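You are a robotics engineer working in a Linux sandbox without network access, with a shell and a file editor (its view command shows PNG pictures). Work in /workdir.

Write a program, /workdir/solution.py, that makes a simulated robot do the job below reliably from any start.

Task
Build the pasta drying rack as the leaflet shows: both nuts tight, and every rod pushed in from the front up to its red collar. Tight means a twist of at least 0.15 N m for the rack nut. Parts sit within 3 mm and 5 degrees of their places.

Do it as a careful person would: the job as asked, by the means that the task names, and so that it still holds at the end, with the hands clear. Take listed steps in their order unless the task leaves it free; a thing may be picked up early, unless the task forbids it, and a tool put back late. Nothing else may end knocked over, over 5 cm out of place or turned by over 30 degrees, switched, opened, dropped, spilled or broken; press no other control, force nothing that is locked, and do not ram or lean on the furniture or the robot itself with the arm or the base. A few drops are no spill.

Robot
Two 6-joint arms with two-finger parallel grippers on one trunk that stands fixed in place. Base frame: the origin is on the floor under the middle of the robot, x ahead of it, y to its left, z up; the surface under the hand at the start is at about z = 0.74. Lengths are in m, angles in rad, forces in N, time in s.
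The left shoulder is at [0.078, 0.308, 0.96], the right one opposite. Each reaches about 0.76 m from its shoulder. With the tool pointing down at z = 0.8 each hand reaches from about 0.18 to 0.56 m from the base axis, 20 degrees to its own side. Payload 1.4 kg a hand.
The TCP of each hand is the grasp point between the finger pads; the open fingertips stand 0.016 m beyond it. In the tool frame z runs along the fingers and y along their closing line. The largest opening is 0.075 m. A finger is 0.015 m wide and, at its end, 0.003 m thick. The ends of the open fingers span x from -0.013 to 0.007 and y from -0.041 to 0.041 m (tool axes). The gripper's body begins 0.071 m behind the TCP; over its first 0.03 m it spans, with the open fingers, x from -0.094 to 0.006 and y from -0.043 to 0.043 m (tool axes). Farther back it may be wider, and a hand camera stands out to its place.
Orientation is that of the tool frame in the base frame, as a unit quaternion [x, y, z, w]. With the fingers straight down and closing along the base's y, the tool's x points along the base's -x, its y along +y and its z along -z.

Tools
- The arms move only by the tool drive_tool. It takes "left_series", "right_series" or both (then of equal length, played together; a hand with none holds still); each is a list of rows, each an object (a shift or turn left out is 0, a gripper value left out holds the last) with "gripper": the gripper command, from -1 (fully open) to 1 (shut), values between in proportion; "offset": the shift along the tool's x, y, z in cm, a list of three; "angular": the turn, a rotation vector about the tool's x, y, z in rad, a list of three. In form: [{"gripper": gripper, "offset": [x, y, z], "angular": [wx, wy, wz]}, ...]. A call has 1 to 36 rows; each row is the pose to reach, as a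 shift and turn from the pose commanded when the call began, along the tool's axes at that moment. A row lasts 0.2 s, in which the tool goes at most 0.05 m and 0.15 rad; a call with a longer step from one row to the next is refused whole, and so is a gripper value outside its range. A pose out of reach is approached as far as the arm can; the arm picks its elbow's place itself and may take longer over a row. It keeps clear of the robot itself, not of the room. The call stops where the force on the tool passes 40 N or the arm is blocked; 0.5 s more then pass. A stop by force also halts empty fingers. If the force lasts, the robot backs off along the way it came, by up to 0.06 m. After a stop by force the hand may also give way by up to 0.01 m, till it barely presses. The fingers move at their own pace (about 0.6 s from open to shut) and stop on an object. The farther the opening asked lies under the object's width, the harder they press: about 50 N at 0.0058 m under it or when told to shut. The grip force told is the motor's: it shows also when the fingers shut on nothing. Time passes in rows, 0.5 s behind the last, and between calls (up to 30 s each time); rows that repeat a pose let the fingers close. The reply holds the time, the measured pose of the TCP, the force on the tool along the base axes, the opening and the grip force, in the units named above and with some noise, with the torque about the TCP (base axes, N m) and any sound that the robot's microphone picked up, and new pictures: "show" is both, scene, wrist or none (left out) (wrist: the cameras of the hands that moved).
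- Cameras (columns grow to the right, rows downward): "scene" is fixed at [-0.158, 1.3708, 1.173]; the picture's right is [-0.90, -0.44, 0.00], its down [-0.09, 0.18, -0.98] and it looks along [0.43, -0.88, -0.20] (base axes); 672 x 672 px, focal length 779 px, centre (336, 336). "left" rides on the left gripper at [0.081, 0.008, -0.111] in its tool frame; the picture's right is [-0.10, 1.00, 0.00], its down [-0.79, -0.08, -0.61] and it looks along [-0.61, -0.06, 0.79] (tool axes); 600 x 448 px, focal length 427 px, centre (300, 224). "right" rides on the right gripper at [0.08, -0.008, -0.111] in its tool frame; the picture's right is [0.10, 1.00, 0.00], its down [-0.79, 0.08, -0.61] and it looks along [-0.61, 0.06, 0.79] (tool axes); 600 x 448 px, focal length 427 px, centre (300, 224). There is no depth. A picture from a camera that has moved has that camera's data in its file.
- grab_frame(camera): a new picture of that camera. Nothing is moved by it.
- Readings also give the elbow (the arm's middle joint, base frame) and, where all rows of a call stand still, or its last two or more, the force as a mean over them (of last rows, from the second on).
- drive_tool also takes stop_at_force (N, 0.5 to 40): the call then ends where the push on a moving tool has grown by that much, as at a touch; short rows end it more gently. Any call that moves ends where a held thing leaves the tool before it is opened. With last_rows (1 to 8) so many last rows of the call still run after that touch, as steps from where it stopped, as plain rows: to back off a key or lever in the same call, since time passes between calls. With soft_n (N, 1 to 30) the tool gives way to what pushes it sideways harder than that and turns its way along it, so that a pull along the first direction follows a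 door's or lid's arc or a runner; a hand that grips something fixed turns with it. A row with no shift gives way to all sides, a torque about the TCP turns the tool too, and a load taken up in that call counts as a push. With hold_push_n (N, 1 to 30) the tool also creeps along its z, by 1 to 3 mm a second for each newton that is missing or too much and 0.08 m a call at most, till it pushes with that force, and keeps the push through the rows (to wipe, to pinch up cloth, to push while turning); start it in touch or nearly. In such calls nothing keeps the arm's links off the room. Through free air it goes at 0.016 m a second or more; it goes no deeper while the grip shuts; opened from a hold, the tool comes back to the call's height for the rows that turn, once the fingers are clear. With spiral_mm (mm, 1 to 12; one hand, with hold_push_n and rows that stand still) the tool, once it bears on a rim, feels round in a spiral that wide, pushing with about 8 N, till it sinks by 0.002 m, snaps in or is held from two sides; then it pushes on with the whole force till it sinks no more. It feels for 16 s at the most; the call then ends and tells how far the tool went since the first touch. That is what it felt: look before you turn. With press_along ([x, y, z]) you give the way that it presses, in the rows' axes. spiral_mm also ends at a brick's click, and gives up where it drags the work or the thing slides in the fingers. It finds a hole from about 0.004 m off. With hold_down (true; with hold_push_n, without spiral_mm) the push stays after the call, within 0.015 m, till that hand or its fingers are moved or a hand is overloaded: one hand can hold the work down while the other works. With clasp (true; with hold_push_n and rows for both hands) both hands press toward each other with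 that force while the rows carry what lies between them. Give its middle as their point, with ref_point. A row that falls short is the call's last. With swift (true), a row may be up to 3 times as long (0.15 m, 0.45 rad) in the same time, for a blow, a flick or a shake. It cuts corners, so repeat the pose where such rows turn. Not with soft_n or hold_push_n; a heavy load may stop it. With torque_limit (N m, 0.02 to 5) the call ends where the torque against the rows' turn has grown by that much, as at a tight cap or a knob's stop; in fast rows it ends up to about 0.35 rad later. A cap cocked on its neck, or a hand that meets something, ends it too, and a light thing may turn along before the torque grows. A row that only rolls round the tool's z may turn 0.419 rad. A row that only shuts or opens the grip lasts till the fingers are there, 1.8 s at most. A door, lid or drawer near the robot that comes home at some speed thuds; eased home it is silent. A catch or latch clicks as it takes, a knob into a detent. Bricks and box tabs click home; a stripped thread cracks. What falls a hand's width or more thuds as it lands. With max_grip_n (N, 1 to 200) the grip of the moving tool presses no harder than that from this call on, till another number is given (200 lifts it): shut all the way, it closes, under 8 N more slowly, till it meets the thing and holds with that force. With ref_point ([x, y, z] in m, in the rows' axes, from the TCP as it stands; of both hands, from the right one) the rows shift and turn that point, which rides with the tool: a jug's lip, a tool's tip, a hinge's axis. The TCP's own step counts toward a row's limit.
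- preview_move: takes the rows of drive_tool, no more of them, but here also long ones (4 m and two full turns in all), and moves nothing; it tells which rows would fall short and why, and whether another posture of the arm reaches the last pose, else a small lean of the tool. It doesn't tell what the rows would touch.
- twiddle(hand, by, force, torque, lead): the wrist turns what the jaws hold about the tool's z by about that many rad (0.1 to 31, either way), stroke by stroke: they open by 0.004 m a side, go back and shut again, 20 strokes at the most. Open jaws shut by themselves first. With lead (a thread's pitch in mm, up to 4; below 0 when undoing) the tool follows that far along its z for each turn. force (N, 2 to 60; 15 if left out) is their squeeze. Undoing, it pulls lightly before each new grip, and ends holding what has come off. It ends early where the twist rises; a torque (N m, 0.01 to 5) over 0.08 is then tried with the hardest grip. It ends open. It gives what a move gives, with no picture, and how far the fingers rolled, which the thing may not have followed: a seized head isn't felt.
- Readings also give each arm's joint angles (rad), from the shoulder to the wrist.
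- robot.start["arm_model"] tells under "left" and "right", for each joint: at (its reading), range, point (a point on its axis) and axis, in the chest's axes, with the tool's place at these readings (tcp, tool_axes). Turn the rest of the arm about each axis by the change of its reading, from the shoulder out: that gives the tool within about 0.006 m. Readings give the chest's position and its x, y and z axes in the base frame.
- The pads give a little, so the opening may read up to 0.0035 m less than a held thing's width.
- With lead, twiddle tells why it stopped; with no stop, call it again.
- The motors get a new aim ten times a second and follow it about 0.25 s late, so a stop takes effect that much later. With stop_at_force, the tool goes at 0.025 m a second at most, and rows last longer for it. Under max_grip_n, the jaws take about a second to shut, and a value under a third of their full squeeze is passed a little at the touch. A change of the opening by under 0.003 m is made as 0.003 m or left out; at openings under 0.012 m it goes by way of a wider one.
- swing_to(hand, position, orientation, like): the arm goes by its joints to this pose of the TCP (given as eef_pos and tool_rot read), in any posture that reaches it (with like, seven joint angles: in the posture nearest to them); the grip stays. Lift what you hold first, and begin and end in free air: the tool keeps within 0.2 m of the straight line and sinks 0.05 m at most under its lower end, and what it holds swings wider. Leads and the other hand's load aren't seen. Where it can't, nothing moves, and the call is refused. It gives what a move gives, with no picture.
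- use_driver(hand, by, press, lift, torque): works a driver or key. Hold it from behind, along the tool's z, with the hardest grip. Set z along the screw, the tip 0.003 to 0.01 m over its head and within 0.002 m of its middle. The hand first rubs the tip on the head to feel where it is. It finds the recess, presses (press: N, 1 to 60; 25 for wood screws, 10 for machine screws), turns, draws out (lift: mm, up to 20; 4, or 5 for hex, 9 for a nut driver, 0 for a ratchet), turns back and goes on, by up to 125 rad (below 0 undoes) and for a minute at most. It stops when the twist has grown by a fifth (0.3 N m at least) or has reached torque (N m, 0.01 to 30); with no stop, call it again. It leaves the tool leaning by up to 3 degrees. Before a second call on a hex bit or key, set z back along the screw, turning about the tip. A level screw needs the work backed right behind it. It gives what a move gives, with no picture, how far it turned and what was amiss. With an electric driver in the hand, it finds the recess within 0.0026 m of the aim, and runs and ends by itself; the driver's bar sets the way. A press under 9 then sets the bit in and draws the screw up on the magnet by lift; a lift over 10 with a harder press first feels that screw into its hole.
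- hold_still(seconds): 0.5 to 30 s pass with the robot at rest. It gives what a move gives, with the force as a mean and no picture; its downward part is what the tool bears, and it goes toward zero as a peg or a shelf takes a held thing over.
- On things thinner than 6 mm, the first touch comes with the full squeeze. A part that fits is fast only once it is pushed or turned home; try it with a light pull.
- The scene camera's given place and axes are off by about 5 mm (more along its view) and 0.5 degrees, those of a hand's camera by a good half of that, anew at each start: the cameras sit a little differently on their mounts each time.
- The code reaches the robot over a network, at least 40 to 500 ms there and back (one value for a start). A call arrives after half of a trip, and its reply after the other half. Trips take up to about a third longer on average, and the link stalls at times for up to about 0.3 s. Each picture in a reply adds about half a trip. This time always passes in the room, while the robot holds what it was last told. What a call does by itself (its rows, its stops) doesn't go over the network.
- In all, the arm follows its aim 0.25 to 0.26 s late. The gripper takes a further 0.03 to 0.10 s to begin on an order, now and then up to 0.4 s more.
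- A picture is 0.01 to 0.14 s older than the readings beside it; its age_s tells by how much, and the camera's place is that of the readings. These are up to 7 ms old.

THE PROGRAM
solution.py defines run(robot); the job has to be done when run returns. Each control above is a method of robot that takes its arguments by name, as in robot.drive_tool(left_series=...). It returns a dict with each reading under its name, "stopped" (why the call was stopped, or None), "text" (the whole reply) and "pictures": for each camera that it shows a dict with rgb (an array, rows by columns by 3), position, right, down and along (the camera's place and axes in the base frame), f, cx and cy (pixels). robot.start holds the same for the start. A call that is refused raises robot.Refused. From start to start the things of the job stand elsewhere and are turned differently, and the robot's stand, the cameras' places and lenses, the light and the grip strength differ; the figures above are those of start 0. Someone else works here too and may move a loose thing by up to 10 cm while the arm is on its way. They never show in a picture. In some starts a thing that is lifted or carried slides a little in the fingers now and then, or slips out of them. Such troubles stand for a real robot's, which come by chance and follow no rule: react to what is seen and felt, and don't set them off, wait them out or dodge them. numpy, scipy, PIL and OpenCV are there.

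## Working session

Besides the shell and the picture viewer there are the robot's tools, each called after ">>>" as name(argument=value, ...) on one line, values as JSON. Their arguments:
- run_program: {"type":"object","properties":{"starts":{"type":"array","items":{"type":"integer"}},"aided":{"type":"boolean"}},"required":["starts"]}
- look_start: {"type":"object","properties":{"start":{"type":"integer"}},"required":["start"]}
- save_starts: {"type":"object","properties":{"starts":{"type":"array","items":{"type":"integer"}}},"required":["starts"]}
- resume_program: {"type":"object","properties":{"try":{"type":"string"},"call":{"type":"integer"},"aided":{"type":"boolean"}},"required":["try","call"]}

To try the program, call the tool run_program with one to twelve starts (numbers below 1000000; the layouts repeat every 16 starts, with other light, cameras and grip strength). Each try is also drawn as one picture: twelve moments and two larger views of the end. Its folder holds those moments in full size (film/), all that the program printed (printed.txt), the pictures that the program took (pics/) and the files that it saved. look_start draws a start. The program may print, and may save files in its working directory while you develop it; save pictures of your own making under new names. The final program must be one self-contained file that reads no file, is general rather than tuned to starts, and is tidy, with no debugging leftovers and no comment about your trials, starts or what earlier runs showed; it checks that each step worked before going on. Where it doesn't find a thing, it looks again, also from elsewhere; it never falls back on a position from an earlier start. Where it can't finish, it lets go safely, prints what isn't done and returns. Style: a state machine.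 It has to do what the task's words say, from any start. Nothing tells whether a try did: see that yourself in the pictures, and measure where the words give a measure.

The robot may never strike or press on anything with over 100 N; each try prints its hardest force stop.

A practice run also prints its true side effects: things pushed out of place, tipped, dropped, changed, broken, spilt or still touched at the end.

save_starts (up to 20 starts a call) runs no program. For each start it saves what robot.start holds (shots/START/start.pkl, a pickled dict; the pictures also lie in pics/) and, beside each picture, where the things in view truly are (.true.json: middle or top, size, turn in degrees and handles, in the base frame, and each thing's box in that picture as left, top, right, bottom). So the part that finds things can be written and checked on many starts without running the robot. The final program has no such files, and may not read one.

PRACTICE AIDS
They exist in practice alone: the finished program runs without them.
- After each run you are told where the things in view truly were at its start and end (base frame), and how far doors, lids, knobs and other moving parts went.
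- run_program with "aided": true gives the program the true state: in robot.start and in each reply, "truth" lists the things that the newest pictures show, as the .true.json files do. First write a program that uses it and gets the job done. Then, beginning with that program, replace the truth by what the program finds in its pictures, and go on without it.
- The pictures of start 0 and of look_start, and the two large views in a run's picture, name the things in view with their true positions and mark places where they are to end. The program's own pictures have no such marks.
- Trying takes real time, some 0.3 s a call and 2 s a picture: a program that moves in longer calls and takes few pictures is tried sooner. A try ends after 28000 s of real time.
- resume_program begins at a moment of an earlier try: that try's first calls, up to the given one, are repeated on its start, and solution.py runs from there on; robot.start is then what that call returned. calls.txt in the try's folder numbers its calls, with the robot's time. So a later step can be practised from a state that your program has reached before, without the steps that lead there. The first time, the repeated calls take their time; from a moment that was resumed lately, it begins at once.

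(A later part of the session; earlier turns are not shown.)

```bash
cd /workdir; cat src/70_job.py
```

```text
# ---------------------------------------------------------------- the job

class Job(Bench):
    """The leaflet's steps as a state machine. A state does one piece of work and checks it; the next state
    follows from what is then known to be done. A setback leads to RECOVER, too many of them to STOP."""
    MOST_TROUBLES, MOST_SETBACKS = 11, 40
    ROLLS = [pose(rotation=turn(roll * DEG * EX)) for roll in (0, -15, 15, -30, 30)]

    def __init__(self, robot):
        super().__init__(robot)
        self.setbacks = 0
        self.shifted = self.pushed = self.checked = False

    def run(self, state="SURVEY"):
        states = {"SURVEY": self.survey, "SEARCH": self.search, "SHIFT": self.shift_base,
                  "POST": self.fit_post, "BEAM": self.fit_beam, "NUT": self.fit_nut, "TIGHTEN": self.tighten,
                  "ROD": self.fit_rod, "PRESS": self.press_rod, "CHECK": self.check, "UPRIGHT": self.set_upright,
                  "RECOVER": self.recover}
        while state not in ("DONE", "STOP"):
            dbg('=====', state, 'call', self.robot.n, 't', self.robot.clock); self._state = state; dump_job(self, 'c%d' % self.robot.n)
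            try:
                states[state]()
            except (Setback, self.robot.Refused) as setback:
                print("%s: %s" % (state, setback))
                dbg('!!!!! SETBACK', state, setback, 'call', self.robot.n)
                self.troubles, self.setbacks = self.troubles + 1, self.setbacks + 1
                state = "RECOVER" if self.troubles < self.MOST_TROUBLES and self.setbacks < self.MOST_SETBACKS else "STOP"
            else:
                self.troubles *= state in ("RECOVER", "SEARCH")
                state = self.next_state()
        self.finish()

    def next_state(self):
        def in_work(parts, hosts):
            return any(part.parent in hosts and not part.placed for part in parts)

        def left(parts):
            return not all(part.placed for part in parts)

        due = {"SURVEY": not self.first_poses, "SEARCH": self.missing(), "SHIFT": not self.shifted,
               "POST": left(self.posts), "BEAM": left([self.beam]),
               "TIGHTEN": in_work(self.nuts, self.posts), "NUT": left(self.nuts),
               "PRESS": in_work(self.rods, [self.beam]), "ROD": left(self.rods), "CHECK": not self.checked,
               "UPRIGHT": self.checked and self.pushed and not -0.0006 < self.beam.frame[1, 3] < 0.0018}
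        return next((state for state, is_due in due.items() if is_due), "DONE")

    # ---- finding the parts, and setbacks

    def survey(self):
        pictures, frame = self.first_look(), self.world.where(self.base)
        around = apply(frame, [(end * 0.33, out, 0) for end in (-1, 1) for out in (-0.04, 0.13)])
        for _ in self.explore(pictures, around, 14 * bool(self.missing())):
            self.find_parts(Map(pictures))
            if not self.missing():
                break
        self.first_poses = {part: self.world.where(part) for part in self.world.known()}

    def search(self):
        """Finds a lost part again. A nut on a stud and a rod in a hole belong to the rack."""
        world, part = self.world, self.missing()[0]
        if not self.hunt(part):
            self.troubles += 2
            raise Setback("a %s is not to be found" % part.kind)
        frame = world.where(part)
        dbg('found', part.kind, mm(apply(frame, part.cloud.mean(0))), frame[:3, LONG_AXIS[part.kind]].round(2))
        for post in self.posts if part.kind == "nut" and self.beam.placed else ():
            x, y, z = (frame - self.nut_seat(post))[:3, 3]
            if np.hypot(x, y) < 0.004 and -0.004 < z < THREAD + 0.003 and frame[2, 2] > 0.8:
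                world.put(part, shifted(self.nut_seat(post), max(0, z) * EZ), SLIDE * [1, 1, 3, 1, 1, 0], post)
        if self.hole_of(part) is not None:
            world.put(part, frame, SLIDE * 3, self.beam)

    def free(self, arm):
        """Takes a hand away from its work. A rod that stays in its hole is let go of there."""
        arm.read(self.robot.hold_still(seconds=0.5))
        self.feel_hold(arm)
        part = self.held(arm)
        if arm.retreat is not None and not part:
            arm.set_fingers(arm.grip.opening)
        self.withdraw(arm)
        if part and self.hole_of(part) is not None:
            self.leave_rod(arm, self.hole_of(part), self.rod_out(arm, self.hole_of(part)))

    def recover(self):
        """Gets the hands clear, and makes sure of what they hold and of the base. A part that fails again
        and again in one grip is laid down and found afresh."""
        for arm in sorted(self.arms, key=self.is_idle, reverse=True):
            self.free(arm)
            part = self.held(arm)
            if part and self.troubles % 3 == 0:
                self.lay_down(arm)
                self.world.lose(part)
            if self.held(arm):
                self.check_hold(arm)
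            else:
                with contextlib.suppress(Setback):
                    self.park(arm)
        if not self.first_poses:
            return
        self.track("scene", {self.base: NUDGED * 3})
        if self.base.seen.is_amiss():
            pictures = [self.world.grab("scene")]
            list(self.explore(pictures, [self.world.where(self.base)[:3, 3]], 6))
            self.find_base(Map(pictures))
            self.world.cover = self.world.fit(pictures, [self.base], self.world.cover, False, worth=0.1)
            self.world.absorb()

    def finish(self):
        for arm in self.arms:
            with contextlib.suppress(Setback, self.robot.Refused):
                self.free(arm)
            with contextlib.suppress(Setback, self.robot.Refused):
                if self.held(arm):
                    self.lay_down(arm)
                self.park(arm)
        undone = [part.kind for part in self.world.parts if part.kind in MASS and not part.placed]
        if undone or not self.checked:
            print("Not done:", ", ".join("%d x %s" % (undone.count(kind), kind) for kind in MASS if kind in undone)
                  or "the last check")
        else:
            print("The rack is built.")

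    # ---- making the base's place workable

    def strain(self, base):
        """By how much a rack on a base at this pose would be too near or too far for the rods, or too far for the nuts."""
        shoulders = np.array([arm.true(arm.joints)[1][0, :2] for arm in self.arms])
        tails = apply(base, [(hole, ROD_STROKE + ROD_HALF + out, 0) for hole in HOLES for out in (0.012, -0.03, -0.07)])
        studs = apply(base, [(end * HALF_SPAN, 0, 0) for end in (-1, 1)])
        near, far = (np.linalg.norm(points[:, None, :2] - shoulders, axis=2).min(1) for points in (tails, studs))
        middle = np.linalg.norm(base[:2, 3] - shoulders, axis=1)
        return float(np.maximum(0, [0.075 - near.min(), far.max() - 0.515, middle.max() - 0.61]).sum())

    def push_options(self, frame, way, length):
        """(cost, arm, tool at the start, tool at the end) for pushing the base by the middle of a side."""
        side = frame[:3, 3] - way * (np.abs(way @ frame[:3, :3]) @ BASE_SIZE / 2) + 0.012 * EZ
        tips = np.vstack([corners((-0.013, -0.003, 0.016), (0.007, 0.003, 0.016)),
                          corners((-0.023, -0.007, 0), (0.007, 0.007, 0))])
        for arm in self.arms:
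            before, after = self.room(arm, 0), self.room(arm, 0, ignore=[self.base])
            for yaw, pitch in itertools.product((0, -30, 30, -60, 60), (0, 12, 25)):
                axes = hand_axes(heading(side - arm.points[0]) + yaw * DEG, pitch * DEG)
                touch = pose(side - way * (tips @ axes.T @ way).max(), axes)
                start, end = shifted(touch, -0.012 * way), shifted(touch, length * way)
                found = self.reach(before, [shifted(start, 0.05 * EZ), start], 0.003), self.reach(after, [end], 0.003)
                if all(found):
                    yield found[0][0] + found[1][0] + abs(yaw) / 100 - pitch / 50, arm, start, end

    def shift_base(self):
        """Pushes the base a little if the rack could not be built where it lies."""
        frame, options = self.world.where(self.base), []
        self.shifted = True
        dbg('strain', mm(self.strain(frame)))
        for way, length in itertools.product([sign * axis for sign in (-1, 1) for axis in frame[:3, :2].T], (0.015, 0.025, 0.033)):
            goal = shifted(frame, length * way)
            if self.strain(goal) < self.strain(frame) - 0.003 and self.is_clear(self.base, goal, 0.008):
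                options += [(1000 * self.strain(goal) + 50 * length + cost, way, *rest)
                            for cost, *rest in self.push_options(frame, way, length)]
        if not options:
            return
        _, way, arm, start, end = cheapest(options)
        dbg('shift', way, arm.side, mm(start[:3, 3]), mm(end[:3, 3]))
        above = shifted(start, 0.05 * EZ)
        self.make_room(arm, [arm.solve(above), arm.solve(end)])
        self.go(arm, arm.solve(above), 0)
        arm.grip, arm.retreat = Grip(None, 0, 0, 0), above
        self.glide(arm, start, pace=0.4)
        arm.settle(start, close=0.002, square=0.03, tries=2)
        left = self.feed(arm, end, way, None, 20, 0.008)
        self.glide(arm, shifted(arm.tool(), -0.012 * way), pace=0.4)
        self.withdraw(arm)
        length = (end[:3, 3] - start[:3, 3]) @ way - 0.012
        self.world.put(self.base, shifted(frame, max(0, length - left) * way), LYING * [2, 2, 1, 1, 1, 1])
        self.track(arm.side, {self.base: STILL})
        self.track("scene", {self.base: STILL})
        self.watch(arm, self.world.where(self.base)[:3, 3], elevation=60, distance=0.33)
        dbg('shifted by', mm(difference(self.world.where(self.base), frame)), 'strain', mm(self.strain(self.world.where(self.base))))

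    # ---- what the insertions share

    def choose(self, parts, key):
        """The part in a hand, else the loose one for which key is least."""
        loose = [part for part in parts if not part.placed]
        return min(loose, key=lambda part: (not part.is_held(), key(self.world.where(part)[:3, 3])))

    def seating(self, arm, grip, least, part, seat, away, turns=(np.eye(4),)):
        """Cost, postures and turn of the easiest way to bring a part from away to its seat and draw back, or None."""
        empty = self.room(arm, grip.opening, ignore=[part])
        loaded = self.room(arm, grip.width, [(part, inverse(grip.frame))])
        ways = []
        for symmetry in turns:
            tool = seat @ symmetry @ grip.frame
            found = self.reach(empty, [shifted(tool, away), shifted(tool, away / 2), tool, tool @ BACK], least)
            if found and loaded.gap(found[1][0]) > least:
                ways.append((found[0] + norm(rotvec(symmetry[:3, :3])) * (part.kind == "rod"), found[1], symmetry))
        return cheapest(ways)

    def present(self, arm, host, postures, points, elevation, facings):
        """Takes the held part to the first posture. There the other hand and the room's camera look at the
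        points till the part's place against its host is sure. A part that has slid along its own length
        still fits with most of its outline, so one that is not well seen is sought anew."""
        world, part = self.world, self.held(arm)
        planned, sought = inverse(part.frame), False
        self.make_room(arm, postures)
        self.go(arm, postures[0])
        self.check_hold(arm)
        arm.retreat = arm.tool()
        self.track("scene", {host: SLIDE * [1, 1, 0, 0, 0, 0], self.base: NUDGED, part: SLIDE})
        if self.base.seen.is_amiss():
            raise Setback("the base is not where it was")
        for count, facing in enumerate(facings):
            doubts = [norm(world.doubt(part, host, point)[:3]) for point in points]
            dbg('doubts', mm(doubts))
            if count and max(doubts) < 0.0008:
                break
            if any(self.watch(arm.partner, points[i], postures, elevation, facing=facing)
                   for i in np.argsort(doubts)[::-1]):
                if part.seen.is_amiss(0.7) or (part.seen.share() < 0.7 and not sought):
                    self.seek_in_hand(arm)
                    sought = True
        slip = difference(inverse(part.frame), planned)
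        if norm(slip[:3]) > 0.008 or norm(slip[3:]) > 6 * DEG:
            raise Setback("the %s has shifted in the hand" % part.kind)

    def line_up(self, arm, goal, point, miss, within, square=0.012):
        """Brings the held part to goal() till the other hand sees miss() within bounds."""
        part = self.held(arm)
        for _ in range(4):
            self.glide(arm, goal(), pace=0.3)
            arm.settle(goal(), point, square=square)
            self.track(arm.partner.side, {part: SLIDE / 2}, 0.65)
            dbg('line up', part.kind, mm(miss()))
            if miss() < within or part.seen.is_amiss():
                break
        if miss() > 2.5 * within or part.seen.is_amiss():
            raise Setback("the %s cannot be lined up" % part.kind)

    def lower(self, arm, goal, offsets, height, point, within, force, rest):
        """Lines the held part up at a height over its seat, by its offsets() from there, and works it down
        till less than rest is left. Where it catches it is tried a little to each side. Returns what is left."""
        part, square = self.held(arm), 0.006 if point is None else 0.012
        for aside in 0.0018 * np.array([0 * EX, 0 * EX, EX, -EX, EY, -EY]):
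            def miss():
                return np.linalg.norm((offsets() - aside)[:, :2], axis=1).max()

            self.line_up(arm, lambda: shifted(goal(height), aside), point, miss, within, square)
            for down in (0.003, 0.006, 0.009):
                arm.settle(shifted(goal(height - down), aside), point, close=0.0009, square=square, tries=2)
            left = self.feed(arm, goal(0), -EZ, point, force, 0.004 if part.kind == "nut" else 0.006)
            dbg('lowered', part.kind, mm(aside), 'left', mm(left), mm(miss()))
            if left < rest and miss() < 0.009:
                return left
            self.world.loosen(part, 3 * SLIDE)
            self.world.loosen(self.base, 3 * NUDGED)
        raise Setback("the %s does not go into its place" % part.kind)

    def release(self, arm, frame, spread, host, retreat=None):
        """Lets go of a part that should now be at frame, and measures it. Returns its shift and turn from there."""
        world, part = self.world, self.held(arm)
        world.put(part, frame, STILL, host)
        world.loosen(part, spread, frame)
        meant, tallies = part.frame, []
        self.let_go(arm, retreat)
        for camera in (arm.partner.side, arm.side, "scene"):
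            world.loosen(self.base, NUDGED)
            world.look(camera)
            tallies.append(part.seen)
        miss = difference(inverse(meant) @ part.frame, np.eye(4))
        dbg('released', part.kind, [tuple(t) for t in tallies], mm(miss[:3]), dg(miss[3:]))
< truncated lines 272-360 >
...st: world.where(post)[1, 3])
        nut = self.choose(self.nuts, lambda place: -place[1] + self.whim())
        arm, (_, yaws) = self.fetch(nut, lambda *choice: self.stroke(*choice, post))

        def goal(height, yaw=yaws[0]):
            return self.nut_seat(post) @ pose(height * EZ, turn(yaw * EZ)) @ inverse(nut.frame)

        def offsets():
            return (world.where(nut) - self.nut_seat(post))[None, :3, 3]

        postures = [arm.solve(goal(0.03))] + [arm.solve(goal(0, yaw)) for yaw in yaws[::2]]
        tip = self.nut_seat(post)[:3, 3] + STUD_FREE * EZ
        self.present(arm, post, postures, [tip + 0.006 * EZ], 10, [-arm.sign * EY - 0.3 * EX, -EX])
        left = self.lower(arm, goal, offsets, STUD_FREE + 0.004, tip, 0.001, 2.5, THREAD + 0.0025)
        with contextlib.suppress(Setback):
            self.glide(arm, *(goal(left, yaw) for yaw in yaws[1:]), pace=0.7, push=-2 * EZ)
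        self.feel_hold(arm)
        off = self.release(arm, shifted(self.nut_seat(post), THREAD * EZ), [0.001, 0.001, 0.002, 0.01, 0.01, 0], post,
                           shifted(arm.tool(), 0.028 * EZ))
        if norm(off[:2]) > 0.003 or off[2] > 0.004:
            world.put(nut, world.where(nut), SLIDE)
            raise Setback("the nut does not sit on the stud")

    def reach_nut(self, nuts):
        """Brings an open hand over the nut that is easiest to turn. Returns the nut, the arm and its stroke."""
        option = cheapest((grip.cost + way[0] + self.whim(), nut, arm, grip, way[1])
                          for nut, arm, grip in itertools.product(nuts, self.arms, grips_of("nut"))
                          for way in [self.stroke(arm, grip, 0.003, nut.parent)] if way)
        if option is None:
            raise Setback("neither arm can turn the nut")
        _, nut, arm, grip, yaws = option
        dbg('reach nut', arm.side, dg(np.arccos(-grip.frame[2, 2])), dg(yaws))
        postures = [arm.solve(self.nut_seat(nut.parent) @ pose(height * EZ, turn(yaw * EZ)) @ grip.frame)
                    for height, yaw in [(0.032, yaws[-1])] + [(0.002, yaw) for yaw in yaws[::2]]]
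        self.make_room(arm, postures)
        self.go(arm, postures[0], grip.opening)
        self.confirm(arm, nut)
        arm.grip, arm.retreat = grip, arm.tool()
        return nut, arm, yaws

    def tighten(self):
        """Turns a nut stroke by stroke in a light grip, which slips when it is down, and then wrings it."""
        nut, arm, yaws = self.reach_nut([nut for nut in self.nuts if nut.parent in self.posts and not nut.placed])
        post, gap = nut.parent, np.clip(nut.frame[2, 3] - POST_LENGTH - BEAM_SIZE[2], 0, THREAD)

        def goal(yaw):
            return self.nut_seat(post) @ pose((max(0, gap) + 0.0005) * EZ, turn(yaw * EZ)) @ arm.grip.frame

        def yaw_now():
            middle = yaws.mean()
            return middle + difference(arm.tool(), goal(middle))[5]

        def regrip(yaw, force):
            arm.set_fingers(2 * NUT_RADIUS + 0.008)
            self.glide(arm, *map(goal, np.linspace(yaw_now(), yaw, 9)), pace=1.3)
            if norm(difference(goal(yaw), arm.tool())[:3]) > 0.002:
                arm.settle(goal(yaw), close=0.0015, square=0.03, tries=2)
            if abs(arm.set_fingers(0, force) - 2 * NUT_RADIUS) > 0.004:
                raise Setback("the %s hand lost the nut" % arm.side)

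        self.glide(arm, goal(yaws[-1]), pace=0.4)
        for count in itertools.count(1):
            regrip(yaws[0], 14)
            self.glide(arm, *map(goal, yaws[1:]), pace=1.1, push=-1.5 * EZ)
            gap -= PITCH * (yaws[0] - yaw_now()) / (2 * np.pi)
            dbg('stroke', count, 'gap', mm(gap), mm(difference(arm.tool(), goal(yaws[-1]))[:3]), mm(arm.opening), arm.torque[2])
            if arm.torque[2] > 0.15 or gap < -0.5 * PITCH:
                regrip(yaws[len(yaws) // 2 - 1], 200)
                if self.wring(arm, goal, yaw_now):
                    break
                gap -= PITCH / 12
            if gap < -4 * PITCH:
                raise Setback("the nut does not get tight")
            if count % 5 == 0:
                self.world.put(nut, shifted(self.nut_seat(post), max(0, gap) * EZ), SLIDE * [1, 1, 3, 1, 1, 0], post)
                self.track(arm.side, {self.base: NUDGED})
        self.world.put(nut, self.nut_seat(post), SLIDE * [1, 1, 7, 1, 1, 0], post)
        self.let_go(arm, shifted(arm.tool(), 0.028 * EZ))
        self.track(arm.side, {self.beam: SLIDE / 2, self.base: NUDGED})
        nut.placed = True

    @staticmethod
    def wring(arm, goal, yaw_now):
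        """Twists the nut in the hand with well over the torque that is asked for. Returns whether it withstood."""
        first, twist, torques = yaw_now(), 0.4, [0, 0]
        while twist < 1.25 and torques[-1] < 0.42 and first - yaw_now() < 30 * DEG:
            before = yaw_now()
            arm.lean(arm.solve(goal(before), arm.joints), 0 * EZ, rows=4, twist=-twist)
            torques.append(arm.torque[2])
            dbg('   wring', twist, dg(before - yaw_now()), arm.torque[2])
            twist += 0.1 * (before - yaw_now() < 1.5 * DEG)
        arm.lean(arm.solve(goal(yaw_now()), arm.joints), 0 * EZ)
        return twist > 1.25 or torques[-1] >= 0.42 or min(torques[-2:]) > 0.33

    # ---- rods

    def rod_seat(self, hole):
        return self.world.where(self.beam) @ pose(hole * EX, turn(-np.pi / 2 * EZ))

    def hole_of(self, part):
        """The hole that a part sticks in, if it is such a rod."""
        for hole in HOLES if part.kind == "rod" and self.beam.placed else ():
            x, y, z = apply(inverse(self.world.where(part)) @ self.rod_seat(hole), -BEAM_SIZE[1] / 2 * EX)
            if np.hypot(y, z) < 0.007 and abs(x) < ROD_HALF - 0.003:
                return hole
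        return None

    def rod_way(self, arm, grip, least, rod, hole):
        seat = self.rod_seat(hole)
        away = -(ROD_STROKE + 0.012) * seat[:3, 0]
        return grip.frame[0, 3] < COLLAR_BACK and self.seating(arm, grip, least, rod, seat, away, self.ROLLS)

    def fit_rod(self):
        """The holes are filled from the ends inward, each with the rod that lies farthest to its side."""
        world = self.world
        holes = [hole for hole in HOLES if not any(rod.placed and abs(rod.frame[0, 3] - hole) < 0.01 for rod in self.rods)]
        side = next((arm.sign for arm in self.arms if self.held(arm)), -1 if holes[0] < 0.01 else 1)
        rod = self.choose(self.rods, lambda place: -side * place[1] + 0.1 * self.whim())
        hole = min(holes, key=lambda hole: -side * hole + 0.03 * self.whim())
        arm, (_, postures, roll) = self.fetch(rod, lambda *choice: self.rod_way(*choice, rod, hole))
        dbg('rod', hole, arm.side, 'roll', dg(rotvec(roll[:3, :3])[0]))

        def goal(out):
            return self.rod_seat(hole) @ pose(-out * EX) @ roll @ inverse(rod.frame)

        mouth = apply(self.rod_seat(hole), -(BEAM_SIZE[1] / 2 + 0.004) * EX)
        self.present(arm, self.beam, postures, [mouth], 25, [-arm.sign * EY - 0.5 * EX])
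        self.thread_rod(arm, hole, goal)
        self.push_rod(arm, hole, goal)

    def rod_out(self, arm, hole):
        """How far the held rod would be from home if the frame stood upright."""
        return -(inverse(self.rod_seat(hole)) @ self.world.where(self.held(arm)))[0, 3]

    def sway(self, arm, hole):
        """How far the held rod has pushed the beam back, and how far it is from home in it. The frame leans at
        the least push, so this shows a rod that catches long before the arm feels it."""
        world, rod, upright = self.world, self.held(arm), self.rod_seat(hole)
        for camera in (arm.partner.side, "scene"):
            beam, frame = world.probe(camera, {self.beam: (LEAN, self.socket(0)), rod: (SLIP, None)})
            tally = sum((part.seen for part in world.known() if part.placed), UNSEEN)
            if tally.matched > 40 and not tally.is_amiss():
                sway = (beam - world.where(self.beam))[:3, 3] @ upright[:3, 0]
                return sway, sway - (inverse(upright) @ frame)[0, 3]
        raise Setback("the frame is not to be made out")

    def thread_rod(self, arm, hole, goal):
        """Creeps into the hole with the rod's tip. A touch there bends the wrist aside, so the tip is aimed a
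        little to the other side of the middle, and elsewhere if it catches."""
        rod, axis = self.held(arm), self.rod_seat(hole)[:3, 0]

        def tip(depth):
            return apply(self.rod_seat(hole), (depth - BEAM_SIZE[1] / 2) * EX)

        def miss(aside):
            return norm(cross(apply(self.world.where(rod), ROD_HALF * EX) - tip(0) - aside, axis))

        across = unit(cross(axis, arm.jacobian(arm.joints, tip(0))[:3] @ arm.give(arm.joints, axis, tip(0))))
        for against, beside in ((1, 0), (2, 0), (1, 1.3), (1, -1.3), (0, 0)):
            aside = 0.001 * (against * cross(across, axis) + beside * across)
            self.line_up(arm, lambda: shifted(goal(ROD_STROKE + 0.004), aside), tip(-0.004) + aside, lambda: miss(aside), 0.001)
            for depth in (-0.001, 0.002, 0.005, 0.008, 0.011):
                off = aside * ramp(depth, 0.008, 0.002)
                arm.settle(shifted(goal(ROD_STROKE - depth), off), tip(depth) + off, close=0.0009, square=0.02, tries=2)
                dbg('   creep', mm(depth), mm(apply(inverse(self.rod_seat(hole)) @ self.world.where(rod), ROD_HALF * EX) + [0.015, 0, 0]), arm.force)
            sway, out = self.sway(arm, hole)
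            dbg('threaded', mm(aside), 'depth', mm(ROD_STROKE - self.rod_out(arm, hole)), mm(ROD_STROKE - out), 'sway', mm(sway))
            if out < ROD_STROKE - 0.006:
                return
        raise Setback("the rod does not go into its hole")

    def push_rod(self, arm, hole, goal):
        """Slides the held rod in till its collar is at the beam and leans the frame a little."""
        sway, out, self.pushed = 0.0, self.rod_out(arm, hole), True
        for stage in (0.105, 0.08, 0.055, 0.03, 0.015, 0.005, -0.0015, -0.0035, -0.0055, -0.0075):
            if stage < self.rod_out(arm, hole):
                self.glide(arm, goal(stage), pace=0.3)
                arm.settle(goal(stage if stage < 0 else self.rod_out(arm, hole)), close=0.0011, square=0.03, tries=2)
                sway, out = self.sway(arm, hole)
                dbg('stage', mm(stage), 'sway', mm(sway), 'out', mm(out), mm((inverse(self.rod_seat(hole)) @ self.world.where(self.held(arm)))[:3, 3]))
                if sway > 0.007 and stage > 0.02:
                    raise Setback("the rod catches in its hole")
                if stage < 0.02 and (sway > 0.0045 or (sway > 0.0006 and out < 0.001)):
                    break
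        if sway > 0.003:
            arm.settle(goal(self.rod_out(arm, hole) + sway - 0.002), close=0.001, square=0.03, tries=3)
        self.feel_hold(arm)
        self.leave_rod(arm, hole, max(0, out))

    def leave_rod(self, arm, hole, out):
        """Lets go of a rod that should stand out so far, and sees whether it is home."""
        rod, spread = self.held(arm), [0.003 + min(abs(out), 0.006) / 2, 0.0004, 0.0004, 0, 0.012, 0.012]
        rod.placed = out - self.release(arm, self.rod_seat(hole) @ pose(-out * EX), spread, self.beam)[0] < 0.0015

    def press_rod(self):
        """Takes a rod that stands out of its hole behind the collar and pushes it home."""
        world, options = self.world, []
        rod = next(rod for rod in self.rods if rod.parent is self.beam and not rod.placed)
        hole = HOLES[np.abs(HOLES - rod.frame[0, 3]).argmin()]
        seat = self.rod_seat(hole)
        frame = seat @ pose((inverse(seat) @ world.where(rod))[0, 3] * EX)
        world.put(rod, frame, SLIDE, self.beam)
        for arm, grip, roll in itertools.product(self.arms, grips_of("rod"), self.ROLLS):
            first, last = frame @ roll @ grip.frame, seat @ roll @ grip.frame
            found = grip.frame[0, 3] < COLLAR_BACK and self.reach(
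                self.room(arm, grip.opening, ignore=[rod]), [first @ BACK, first, last, last @ BACK], -0.001)
            if found:
                options.append((grip.cost + found[0] + abs(roll[2, 1]) + self.whim(), arm, grip, roll, found[1]))
        if not options:
            raise Setback("neither arm reaches a rod that stands out")
        _, arm, grip, roll, postures = cheapest(options)
        self.make_room(arm, postures)
        self.watch(arm.partner, apply(seat, -BEAM_SIZE[1] / 2 * EX), postures, 25, facing=-arm.sign * EY - 0.5 * EX)
        self.grasp(arm, rod, grip, roll)
        self.push_rod(arm, hole, lambda out: self.rod_seat(hole) @ pose(-out * EX) @ roll @ inverse(rod.frame))
        if not rod.placed:
            raise Setback("a rod does not go in up to its collar")

    # ---- the last look

    def check(self):
        """Looks the rack over, and takes up again whatever is not home."""
        world, parts, pictures = self.world, self.rods + self.nuts, []

        def doubt():
            for part in parts:
                spread = [0.003, 0, 0, 0, 0.004, 0.004] if part.kind == "rod" else [0, 0, 0.001, 0, 0, 0]
                world.loosen(part, spread, world.where(part))

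        world.loosen(self.beam, LEAN / 2, self.socket(0))
        world.look("scene")
        for arm in self.arms:
            self.park(arm.partner)
            for place, elevation in ((0.04, 55), (0.13, 50), (HALF_SPAN, 10)):
                doubt()
                target = apply(world.where(self.beam), (arm.sign * place, 0.02, 0.01))
                pictures += filter(None, [self.watch(arm, target, elevation=elevation)])
        doubt()
        world.cover = world.fit(pictures, parts, world.cover, False, worth=0.2)
        world.absorb()
        for part in parts:
            out = part.frame[1, 3] if part.kind == "rod" else part.frame[2, 3] - POST_LENGTH - BEAM_SIZE[2]
            dbg('check', part.kind, tuple(part.seen), mm(out))
            part.placed = out < (0.0018 if part.kind == "rod" else THREAD / 2)
            if part.seen.is_amiss():
                world.lose(part)
        self.checked = all(part.placed for part in parts)
        if not self.checked:
            raise Setback("a part is not home")

    def set_upright(self):
        """Takes the frame by a nut and stands it upright, since it may stick where a rod has leaned it."""
        self.pushed, lean = False, self.beam.frame[1, 3]
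        dbg('upright', mm(lean))
        nut, arm, yaws = self.reach_nut(self.nuts)
        goal = self.nut_seat(nut.parent) @ pose(0.0005 * EZ, turn(yaws[-1] * EZ)) @ arm.grip.frame
        self.checked = False
        self.glide(arm, goal, pace=0.4)
        arm.settle(goal, square=0.03, tries=3)
        arm.set_fingers(0, 7)
        arm.settle(shifted(goal, -(lean + 0.0012 * np.sign(lean)) * self.socket(0)[:3, 1]), close=0.0005, square=0.03)
        self.let_go(arm, shifted(arm.tool(), 0.028 * EZ))


def run(robot):
    Job(robot).run()
```

```bash
cd /workdir; sed -n 268,365p src/70_job.py
```

```text
            world.look(camera)
            tallies.append(part.seen)
        miss = difference(inverse(meant) @ part.frame, np.eye(4))
        dbg('released', part.kind, [tuple(t) for t in tallies], mm(miss[:3]), dg(miss[3:]))
        if sum(tallies, UNSEEN).is_amiss(0.35) and max(tally.share() for tally in tallies) < 0.55:
            world.lose(part)
            raise Setback("the %s did not stay in its place" % part.kind)
        return miss

    # ---- posts

    def socket(self, end):
        return self.world.where(self.base) @ pose((end * HALF_SPAN, 0, BASE_SIZE[2] / 2))

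    def fit_post(self):
        world = self.world
        taken = [np.sign(post.frame[0, 3]) for post in self.posts if post.placed]
        end = next(end for end in (1, -1) if end not in taken)
        post = self.choose(self.posts, lambda place: norm(place - self.socket(end)[:3, 3]))
        arm, (_, postures, symmetry) = self.fetch(post, lambda *choice: self.seating(
            *choice, post, self.socket(end), 0.048 * EZ, symmetries_of("post")))

        def goal(height):
            return shifted(self.socket(end) @ symmetry, height * EZ) @ inverse(post.frame)

        def offsets():
            return apply(world.where(post), [-TENON_LENGTH * EZ]) - self.socket(end)[:3, 3]

        rim = self.socket(end)[:3, 3]
        sides = apply(self.socket(end), [(-end, 0.3, 0), (-0.3 * end, 1, 0), (-end, -0.5, 0)]) - rim
        self.present(arm, self.base, postures, [rim + 0.012 * EZ], 35, sides)
        self.lower(arm, goal, offsets, TENON_LENGTH + 0.005, rim, 0.0012, 8, 0.003)
        arm.lean(arm.joints, -12 * EZ, rim)
        arm.relax()
        self.feel_hold(arm)
        off = self.release(arm, self.socket(end) @ symmetry, [0.0004, 0.0004, 0.001, 0.015, 0.015, 0.01], self.base)
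        if norm(off[:3]) > 0.002 or norm(off[3:5]) > 3 * DEG:
            raise Setback("the post does not stand right")
        post.placed = True

    # ---- beam

    def beam_seat(self):
        right, left = sorted((apply(self.world.where(post), POST_LENGTH * EZ) for post in self.posts),
                             key=lambda top: top[1])
        return flat(*((left + right) / 2 + BEAM_SIZE[2] / 2 * EZ), heading(left - right))

    def fit_beam(self):
        world, beam = self.world, self.beam
        for arm in filter(self.is_idle, self.arms):
            self.park(arm)
        arm, (_, postures, _) = self.fetch(beam, lambda arm, grip, least: grip.width == BEAM_SIZE[2] and self.seating(
            arm, grip, least, beam, self.beam_seat(), (STUD_LENGTH + 0.018) * EZ))

        def goal(height):
            return shifted(self.beam_seat(), height * EZ) @ inverse(beam.frame)

        def tips():
            return apply(self.beam_seat(), [(end * HALF_SPAN, 0, STUD_LENGTH - BEAM_SIZE[2] / 2) for end in (-1, 1)])

        def offsets():
            return apply(world.where(beam), [(end * HALF_SPAN, 0, -BEAM_SIZE[2] / 2) for end in (-1, 1)]) - tips()

        self.present(arm, self.base, postures, tips(), 15, [None, -EX, arm.sign * -EY])
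        self.lower(arm, goal, offsets, STUD_LENGTH + 0.006, None, 0.0016, 8, 0.003)
        arm.relax()
        self.feel_hold(arm)
        off = self.release(arm, self.beam_seat(), [0.001, 0.001, 0.001, 0.01, 0.005, 0.004], self.base)
        if off[2] + abs(off[4]) * HALF_SPAN > 0.0025:
            raise Setback("the beam does not lie on the posts")
        for post in self.posts:
            world.put(post, world.where(post), [0.0005, 0.0005, 0.0003, 0.003, 0.003, 0.01], beam)
        beam.placed = True

    # ---- nuts

    def nut_seat(self, post):
        return pose(apply(self.world.where(post), (POST_LENGTH + BEAM_SIZE[2]) * EZ))

    def stroke(self, arm, grip, least, post):
        """Cost and headings of the widest easy clockwise stroke of a hand about a post's stud, or None."""
        seat, space = self.nut_seat(post), self.room(arm, grip.opening, ignore=self.nuts)
        yaws = heading(seat[:3, 3] - arm.points[0]) + np.arange(60, -61, -15) * DEG
        tools = [seat @ pose(rotation=turn(yaw * EZ)) @ grip.frame for yaw in yaws]
        found = [self.reach(space, [tool, shifted(tool, 0.035 * EZ)], least - 0.003) for tool in tools]
        return cheapest((max(one[0] for one in found[first:last + 1]) + 6 / (last - first), yaws[first:last + 1])
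                        for first, last in itertools.combinations(range(len(yaws)), 2)
                        if last - first > 1 and all(found[first:last + 1]))

    def fit_nut(self):
        world = self.world
        post = max((post for post in self.posts if not any(nut.parent is post for nut in self.nuts)),
                   key=lambda post: world.where(post)[1, 3])
        nut = self.choose(self.nuts, lambda place: -place[1] + self.whim())
        arm, (_, yaws) = self.fetch(nut, lambda *choice: self.stroke(*choice, post))

        def goal(height, yaw=yaws[0]):
            return self.nut_seat(post) @ pose(height * EZ, turn(yaw * EZ)) @ inverse(nut.frame)
```

```bash
cd /workdir; sed -n 1,330p src/60_skills.py
```

```text
# ---------------------------------------------------------------- grips

# frame: the tool's pose in the part's axes; width: of the part there; opening: of the fingers on the way in.
Grip = namedtuple("Grip", "frame width opening cost")
BACK, LIFT = pose((0, 0, -0.05)), 0.036 * EZ


def grips_of(kind):
    """The ways to hold a part, each for one of its symmetric poses. The dear ones are for parts that have fallen."""
    if kind == "post":
        spots = [(0.17, 35, 0), (0.172, 25, 0.2), (0.165, 47, 0.2), (0.16, 62, 0.6), (0.15, 80, 1.2), (0.12, 70, 1.5),
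                 (0.09, 90, 2), (0.085, 120, 2.5), (0.05, 90, 3), (0.1, -90, 3), (0.12, -65, 3), (0.08, -115, 3),
                 (0.025, 120, 3), (0.025, 135, 3.5), (0.165, -75, 3.5), (0.165, -55, 3.5)]
        ways = (0, 0), (0.008, 0), (0.012, -15), (0.012, 15)
        return [Grip(pose((-np.sign(pitch) * shallow, 0, height), hand_axes(tip * DEG, pitch * DEG)), POST_SIDE,
                     0.044 if shallow else 0.06, cost + 200 * shallow + abs(tip) / 20)
                for height, pitch, cost in spots for shallow, tip in (ways if cost > 0.5 else ways[:1])]
    if kind == "beam":
        level = [Grip(pose(place * EX, hand_axes((yaw - 90) * DEG, np.pi / 2, roll * DEG)) @ pose(-shallow * EZ),
                      BEAM_SIZE[2], 0.06, abs(yaw) / 100 + 20 * abs(place) + 400 * shallow)
                 for place in (0, -0.038, 0.038) for yaw in (0, -15, 15, -30, 30) for roll in (-90, 90)
                 for shallow in (0, 0.006)[:1 + (abs(yaw) < 20)]]
        above = [Grip(pose(rotation=turn(tip * DEG * EX))
                      @ pose((place, 0, 0.007 + abs(lean) / 15000 + abs(tip) / 2700), hand_axes(0, lean * DEG)),
                      BEAM_SIZE[1], 0.048 if tip else 0.06, abs(lean - 10) / 40 + abs(tip) / 8 + 6 * abs(place))
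                 for place in (-0.065, 0.04) for lean in (15, 0, 30, -15) for tip in (0, -12, 12, -22, 22)]
        return level + above
    if kind == "nut":
        return [Grip(pose((0.013 if -45 < pitch < 0 else 0.012) * EZ, hand_axes(0, pitch * DEG))
                     @ pose((0.002, 0, -0.0095)), 2 * NUT_RADIUS, 0.045, abs(pitch - 22) / 30 + 3 * (abs(pitch) > 45))
                for pitch in (0, 12, 25, 32, 38, -12, -25, 58, 70, 90, 120, -60, -90, -130, 180)]
    return [Grip(pose((place, 0, height), hand_axes(0, pitch * DEG)), 2 * ROD_RADIUS, 0.021, abs(pitch - 30) / 30 + cost)
            for place, height, cost in ((-0.042, 0.005, 0), (0.05, 0.005, 1.5), (-0.042, 0.0115, 2), (0.05, 0.0135, 3.5),
                                        (-0.085, 0.0115, 4)) for pitch in (30, 15, 42, 0, -20)]


def clasped(kind, frame):
    """How a part at this pose in the tool's axes lies once the fingers have shut: square between them."""
    axis = frame[:3, LONG_AXIS[kind]]
    normal = unit(EY - axis * axis[1])
    if kind in ("post", "beam"):
        normal = max(np.vstack([frame[:3, :3].T, -frame[:3, :3].T]), key=lambda face: face[1])
    pivot = frame[:3, 3] - axis * (axis @ frame[:3, 3])
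    return shifted(turned(frame, unit(cross(normal, EY)) * np.arccos(min(1, normal[1])), pivot), -pivot[1] * EY)


def symmetries_of(kind):
    if kind == "beam":
        return [pose(rotation=turn(np.pi * axis)) for axis in (0 * EX, EZ, EX, EY)]
    axis, count = {"post": (EZ, 4), "nut": (EZ, 18), "rod": (EX, 12)}[kind]
    return [pose(rotation=turn(2 * np.pi * k / count * axis)) for k in range(count)]


def rests_of(kind):
    """The poses in which a part stays on a level top, against a frame on that top."""
    if kind == "post":
        return [pose((-POST_LENGTH / 2, 0, POST_SIDE / 2), turn(np.pi / 2 * EY))]
    if kind == "beam":
        return [pose(BEAM_SIZE[2] / 2 * EZ), pose(BEAM_SIZE[1] / 2 * EZ, turn(np.pi / 2 * EX))]
    if kind == "nut":
        return [np.eye(4), pose(NUT_RADIUS * EZ, turn(np.pi / 2 * EY)), pose(NUT_HEIGHT * EZ, turn(np.pi * EY))]
    slope = (COLLAR_RADIUS - ROD_RADIUS) / (ROD_HALF - COLLAR_FRONT)
    return [pose((COLLAR_RADIUS + slope * COLLAR_FRONT) * EZ, turn(slope * EY))]


# ---------------------------------------------------------------- moving, looking, taking

# Standard deviations along and about the world's axes or, for a part in a hand, the tool's.
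LYING = np.array([0.004, 0.004, 0.0001, 0.0002, 0.0002, 2 * DEG])
STANDING = np.array([0.004, 0.004, 0.0005, 0.005, 0.005, DEG])
SLIDE = np.array([0.0003] * 3 + [0.004] * 3)
SLIP = np.array([0.002, 0.0004, 0.002, 0.005, 0.025, 0.005])
NUDGED = np.array([0.0002, 0.0002, 0, 0, 0, 0.001])
STRAY = np.array([0.006] * 3 + [0.06] * 3)
LEAN = np.array([0, 0, 0, 0.03, 0, 0])
STILL = np.zeros(6)


class Bench:
    """The skills that the steps of the job are made of."""
    # Poses of the left hand: TCP, then yaw, pitch and roll in degrees. The right hand mirrors them.
    HOME = ((0.25, 0.47, 1.0), 15, 10, 0)
    FIRST_VIEWS = [((0.30, 0.45, 0.98), 10, 10, -60), ((0.30, 0.38, 0.93), 10, 15, 0), ((0.27, 0.30, 0.90), -10, 0, 0),
                   ((0.29, 0.28, 0.945), -40, 50, 0), ((0.33, 0.18, 1.0), -30, 40, 40), ((0.30, 0.12, 1.02), -50, 45, -50),
                   ((0.28, 0.15, 0.97), -10, 10, 0), ((0.27, 0.30, 0.98), -35, 15, 0)]

    def __init__(self, robot):
        self.robot = robot
        self.world = World(robot)
        self.arms = list(self.world.arms.values())
        self.base, self.beam, self.rest = (self.world.all(kind)[0] for kind in ("base", "beam", "rest"))
        self.posts, self.nuts, self.rods = (self.world.all(kind) for kind in ("post", "nut", "rod"))
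        self.homes = {arm: self.posture(arm, self.HOME) for arm in self.arms}
        self.random = np.random.default_rng(0)
        self.first_poses = {}
        self.troubles = 0

    def whim(self):
        """Noise on the costs, so that what has just failed is tried in another way."""
        return self.random.uniform(0, 0.6 * self.troubles)

    # ---- motion

    @staticmethod
    def posture(arm, view, shift=0.0):
        (x, y, z), yaw, pitch, roll = view
        axes = hand_axes(arm.sign * yaw * DEG, pitch * DEG, arm.sign * roll * DEG)
        return arm.solve(shifted(pose((x, arm.sign * y, z), axes), shift))

    def held(self, arm):
        return next((part for part in self.world.known() if part.parent is arm), None)

    def feel_hold(self, arm):
        part = self.held(arm)
        if part and arm.opening < 0.5 * arm.grip.width:
            self.world.lose(part)
            arm.load = 0
            raise Setback("the %s slipped out of the %s hand" % (part.kind, arm.side))

    def follow(self, arm, path, opening=None, pace=1.0, push=0.0):
        if path is None:
            raise Setback("the %s arm finds no way to a pose" % arm.side)
        stopped = arm.drive(path, opening, pace, push)
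        self.feel_hold(arm)
        if stopped:
            raise Setback("the %s arm was stopped: %s" % (arm.side, stopped))

    def travel(self, arm, path, opening):
        """Follows a path through free air, and makes sure of its end."""
        if arm.adrift and not arm.load:
            arm.anchor()
        self.follow(arm, path, opening)
        if np.abs(arm.joints - path[-1]).max() > 0.06:
            dbg('re-anchor', mm(arm.joints - path[-1]))
            arm.anchor()
            self.follow(arm, Space(self.world, arm).route(path[-1]))

    def go(self, arm, joints, opening=None):
        """Goes to a posture by a free way."""
        if joints is None:
            raise Setback("a pose is out of the %s arm's reach" % arm.side)
        if opening is not None and opening < arm.opening - 0.006:
            arm.set_fingers(opening)
        path = Space(self.world, arm, opening=opening).route(joints)
        if path is None and self.is_idle(arm.partner):
            self.travel(arm.partner, Space(self.world, arm.partner).route(self.homes[arm.partner]), None)
            path = Space(self.world, arm, opening=opening).route(joints)
        self.travel(arm, path, opening)

    def glide(self, arm, *goals, pace=0.6, push=0.0):
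        """Goes in straight lines."""
        self.follow(arm, arm.line(goals), pace=pace, push=push)

    def feed(self, arm, goal, way, point, limit, step=0.006):
        """Works the tool to goal along way, pushing harder while it does not get on. Returns what is left."""
        force, left = 0.0, np.inf
        while force <= limit:
            now = (goal[:3, 3] - arm.tool()[:3, 3]) @ way
            dbg('   feed left', mm(now), 'force', force, arm.force)
            if now < 0.0005:
                break
            force += 2.5 if now > left - 0.25 * step else 0
            left = now
            joints = arm.solve(shifted(goal, -way * max(0, left - step)), arm.joints, margin=0.01)
            if joints is None or arm.lean(joints, force * way, point, 2):
                break
        self.feel_hold(arm)
        return (goal[:3, 3] - arm.tool()[:3, 3]) @ way

    def withdraw(self, arm):
        """Takes a hand that is at work straight back to where it can move freely."""
        goal, arm.retreat = arm.retreat, None
        if goal is not None:
            self.glide(arm, goal, pace=0.5)

    def is_idle(self, arm):
        return self.held(arm) is None and arm.retreat is None

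    def park(self, arm):
        if np.abs(arm.joints - self.homes[arm]).max() > 0.1:
            self.go(arm, self.homes[arm], None if self.held(arm) else MAX_OPENING)

    def make_room(self, arm, postures):
        postures = [joints for joints in postures if joints is not None]
        if postures and self.is_idle(arm.partner) and Space(self.world, arm).partner_gap(postures) < 0.03:
            self.park(arm.partner)

    @staticmethod
    def reach(space, tools, least=0.001):
        """A cost for their awkwardness and the postures for a run of tool poses, or None."""
        postures, limits = [], space.arm.limits
        for tool in tools:
            postures.append(space.arm.solve(tool, postures[-1] if postures else None, margin=0.04 + 5 * least))
            if postures[-1] is None:
                return None
        if not all(space.gap(joints) > least for joints in postures):
            return None
        slack = np.minimum(postures - limits[:, 0], limits[:, 1] - postures).min(0)
        return float(np.maximum(0, [0.3, 0.3, 0.4, 0.25, 0.5, 0.3] - slack).sum() * 4), postures

    def room(self, arm, opening=None, carried=(), ignore=()):
        """The space as it will be with the other arm parked."""
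        others = [part for part in self.world.known() if part.is_held()]
        return Space(self.world, arm, list(ignore) + others, list(carried), opening, self.homes[arm.partner])

    def is_clear(self, part, frame, least):
        """Whether a part that lies there is clear of the others, and of the cradles that the rods came in."""
        others = [apply(self.world.where(other), other.cloud) for other in self.world.known() if other is not part]
        others += [apply(shifted(place, side * EY), other.cloud) for other, place in self.first_poses.items()
                   if other.kind == "rod" for side in (-0.018, 0.018)]
        return all(solid.distance(apply(inverse(frame @ solid.frame), np.vstack(others))).min() > least
                   for solid in part.solids)

    # ---- looking

    def watch(self, arm, target, postures=(), elevation=30, distance=0.22, facing=None):
        """Takes a picture of a place, from the side of facing if that can be, clear of the other arm's postures."""
        world = self.world
        spaces = [Space(world, arm, opening=0.07, partner_at=joints) for joints in [None, *postures]]
        near = heading(arm.points[0] - target)
        wanted = near if facing is None else heading(facing)
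        views = itertools.product(near + np.arange(-100, 101, 12.5) * DEG, (10, 22, 35, 50, 65), (0, 0.05, 0.11, 0.19))
        views = sorted(views, key=lambda view: abs(wrap(view[0] - wanted)) * 1.5 + abs(view[1] - elevation) / 20
                       + view[2] / 0.08 + self.whim())
        for apart, (azimuth, rise, farther) in itertools.product((0.039, 0.028), views):
            eye = target + (distance + farther) * (turn(azimuth * EZ) @ turn(-rise * DEG * EY))[:, 0]
            axes = hand_axes(azimuth + np.pi, (62 - rise) * DEG)
            joints = arm.solve(pose(eye - axes @ arm.seat[:3, 3], axes), margin=0.06)
            if joints is None or np.abs(joints - arm.joints).max() < 0.1 or not spaces[0].in_sight(eye, target):
                continue
            is_free = all(space.gap(joints) > 0.018 and space.partner_gap([joints]) > apart for space in spaces)
            path = is_free and spaces[0].route(joints)
            if path:
                dbg('watch', arm.side, 'off', dg(wrap(azimuth - wanted)), 'rise', rise, farther)
                self.travel(arm, path, 0.07)
                return world.look(arm.side)
        return None

    def track(self, camera, spreads, least=0.45):
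        """Looks, allowing that some parts have shifted by their spreads, or by much more if they fit badly."""
        world = self.world
        picture = world.grab(camera)
        for part, spread in spreads.items():
            world.loosen(part, spread)
        world.update(picture)
        for part in spreads:
            if part.seen.is_amiss(least):
                world.recover(picture, part)

    def find_base(self, plan):
        reachable = np.array(list(itertools.product(np.arange(0.25, 0.65, 0.005), np.arange(-0.3, 0.3, 0.005))))
        score, place, yaw = plan.bar(plan.evidence(["brown"], [TABLE + 0.024])[0], *BASE_SIZE[:2], reachable)
        dbg('base', score, place)
        if score < 0.5:
            raise Setback("the base is not to be seen")
        yaw = np.pi / 2 + wrap(yaw - np.pi / 2, np.pi)
        self.world.put(self.base, flat(*place, TABLE + BASE_SIZE[2] / 2, yaw), LYING * [5, 5, 1, 1, 1, 2])

    def admit(self, kind, guesses, spread, pictures):
        """Puts a missing part at the best of the guesses, if its outline is there and is not that of a known one."""
        world, options = self.world, []
        part = next((part for part in world.all(kind) if part.frame is None), None)
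        others = [world.where(other)[:3, 3] for other in world.all(kind) if other.frame is not None]

        def is_new(frame):
            return all(norm(other - frame[:3, 3]) > (0.012 if kind == "rod" else 0.02) for other in others)

        for guess in filter(is_new, guesses) if part else ():
            tally, frame = world.trial(part, guess, spread, pictures)
            dbg('admit', kind, mm(frame[:3, 3]), frame[:3, LONG_AXIS.get(kind, 0)].round(2), tuple(tally))
            if tally.share() > 0.45 and is_new(frame):
                options.append((-tally.score() * tally.share(), frame))
        if options:
            world.put(part, cheapest(options)[1], spread)
        return bool(options)

    def find_parts(self, plan):
        """Finds the parts as they are laid out: in their holders, or on the table."""
        missing = {part.kind for part in self.world.parts if part.frame is None}
        if "post" in missing:
            layers = plan.evidence(["wood"], TABLE + np.array([0.04, 0.065, 0.09, 0.13, 0.17]))
            for a, b in itertools.combinations(plan.spots((layers.min(0) + layers.mean(0)) / 2, 0.012, 0.2)[:4], 2):
                if abs(norm(a - b) - 0.18) < 0.02:
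                    yaw = heading(a - b)
                    for place in (a, b):
                        self.admit("post", [flat(*place, TABLE + REST_SIZE[2], yaw)], STANDING, plan.pictures)
                    self.admit("rest", [flat(*(a + b) / 2, TABLE + REST_SIZE[2] / 2, yaw)], LYING, plan.pictures)
        if "beam" in missing:
            score, place, yaw = plan.bar(plan.evidence(["wood"], [TABLE + 0.018])[0], *BEAM_SIZE[:2])
            if score > 0.6:
                self.admit("beam", [flat(*place, TABLE + BEAM_SIZE[2] / 2, yaw)], LYING, plan.pictures)
        if "nut" in missing:
            for place in plan.spots(plan.evidence(["green"], [TABLE + 0.014])[0], 0.012, 0.0):
                self.admit("nut", [flat(*place, TABLE, 0)], LYING, plan.pictures)
        if "rod" in missing:
            wood, red = (plan.evidence([kind], [ROD_LEVEL])[0] for kind in ("wood", "red"))
            collar = (COLLAR_BACK + COLLAR_FRONT) / 2
            for place in plan.spots(red, 0.005, -0.5):
                near = place + np.array(list(itertools.product((-0.002, 0, 0.002), repeat=2)))
                score, place, yaw = plan.bar(np.maximum(wood, red), 2 * ROD_HALF, ROD_RADIUS, near, -collar)
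                if score > 0.6:
                    self.admit("rod", [flat(*place, ROD_LEVEL, yaw) @ pose(-collar * EX)],
                               [0.003, 0.003, 0.0003, 0.002, 0.002, 2 * DEG], plan.pictures)

    def missing(self):
        return [part for part in self.world.parts if part.frame is None and part.kind in MASS]

    def first_look(self):
        """Finds the base, and with it the gross errors of the arms; then the other parts and the fine ones."""
        world = self.world
        for arm in self.arms:
            self.go(arm, self.homes[arm], MAX_OPENING)
        pictures = [world.grab("scene")]
        for arm in self.arms:
            for view in self.FIRST_VIEWS:
                joints = self.posture(arm, view, np.array([-0.01, 0, 0.03]) * self.whim())
                path = joints is not None and Space(world, arm).route(joints)
                if path:
                    self.travel(arm, path, MAX_OPENING)
                    pictures.append(world.grab(arm.side))
            self.park(arm)
            world.fit_seat(arm, [picture for picture in pictures if picture.camera == arm.side])
        self.find_base(Map(pictures))
        world.calibrate(pictures, 60)
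        for widest in (15, 8):
            self.find_parts(Map(pictures))
            world.aim(pictures[0])
            world.calibrate(pictures, widest)
```

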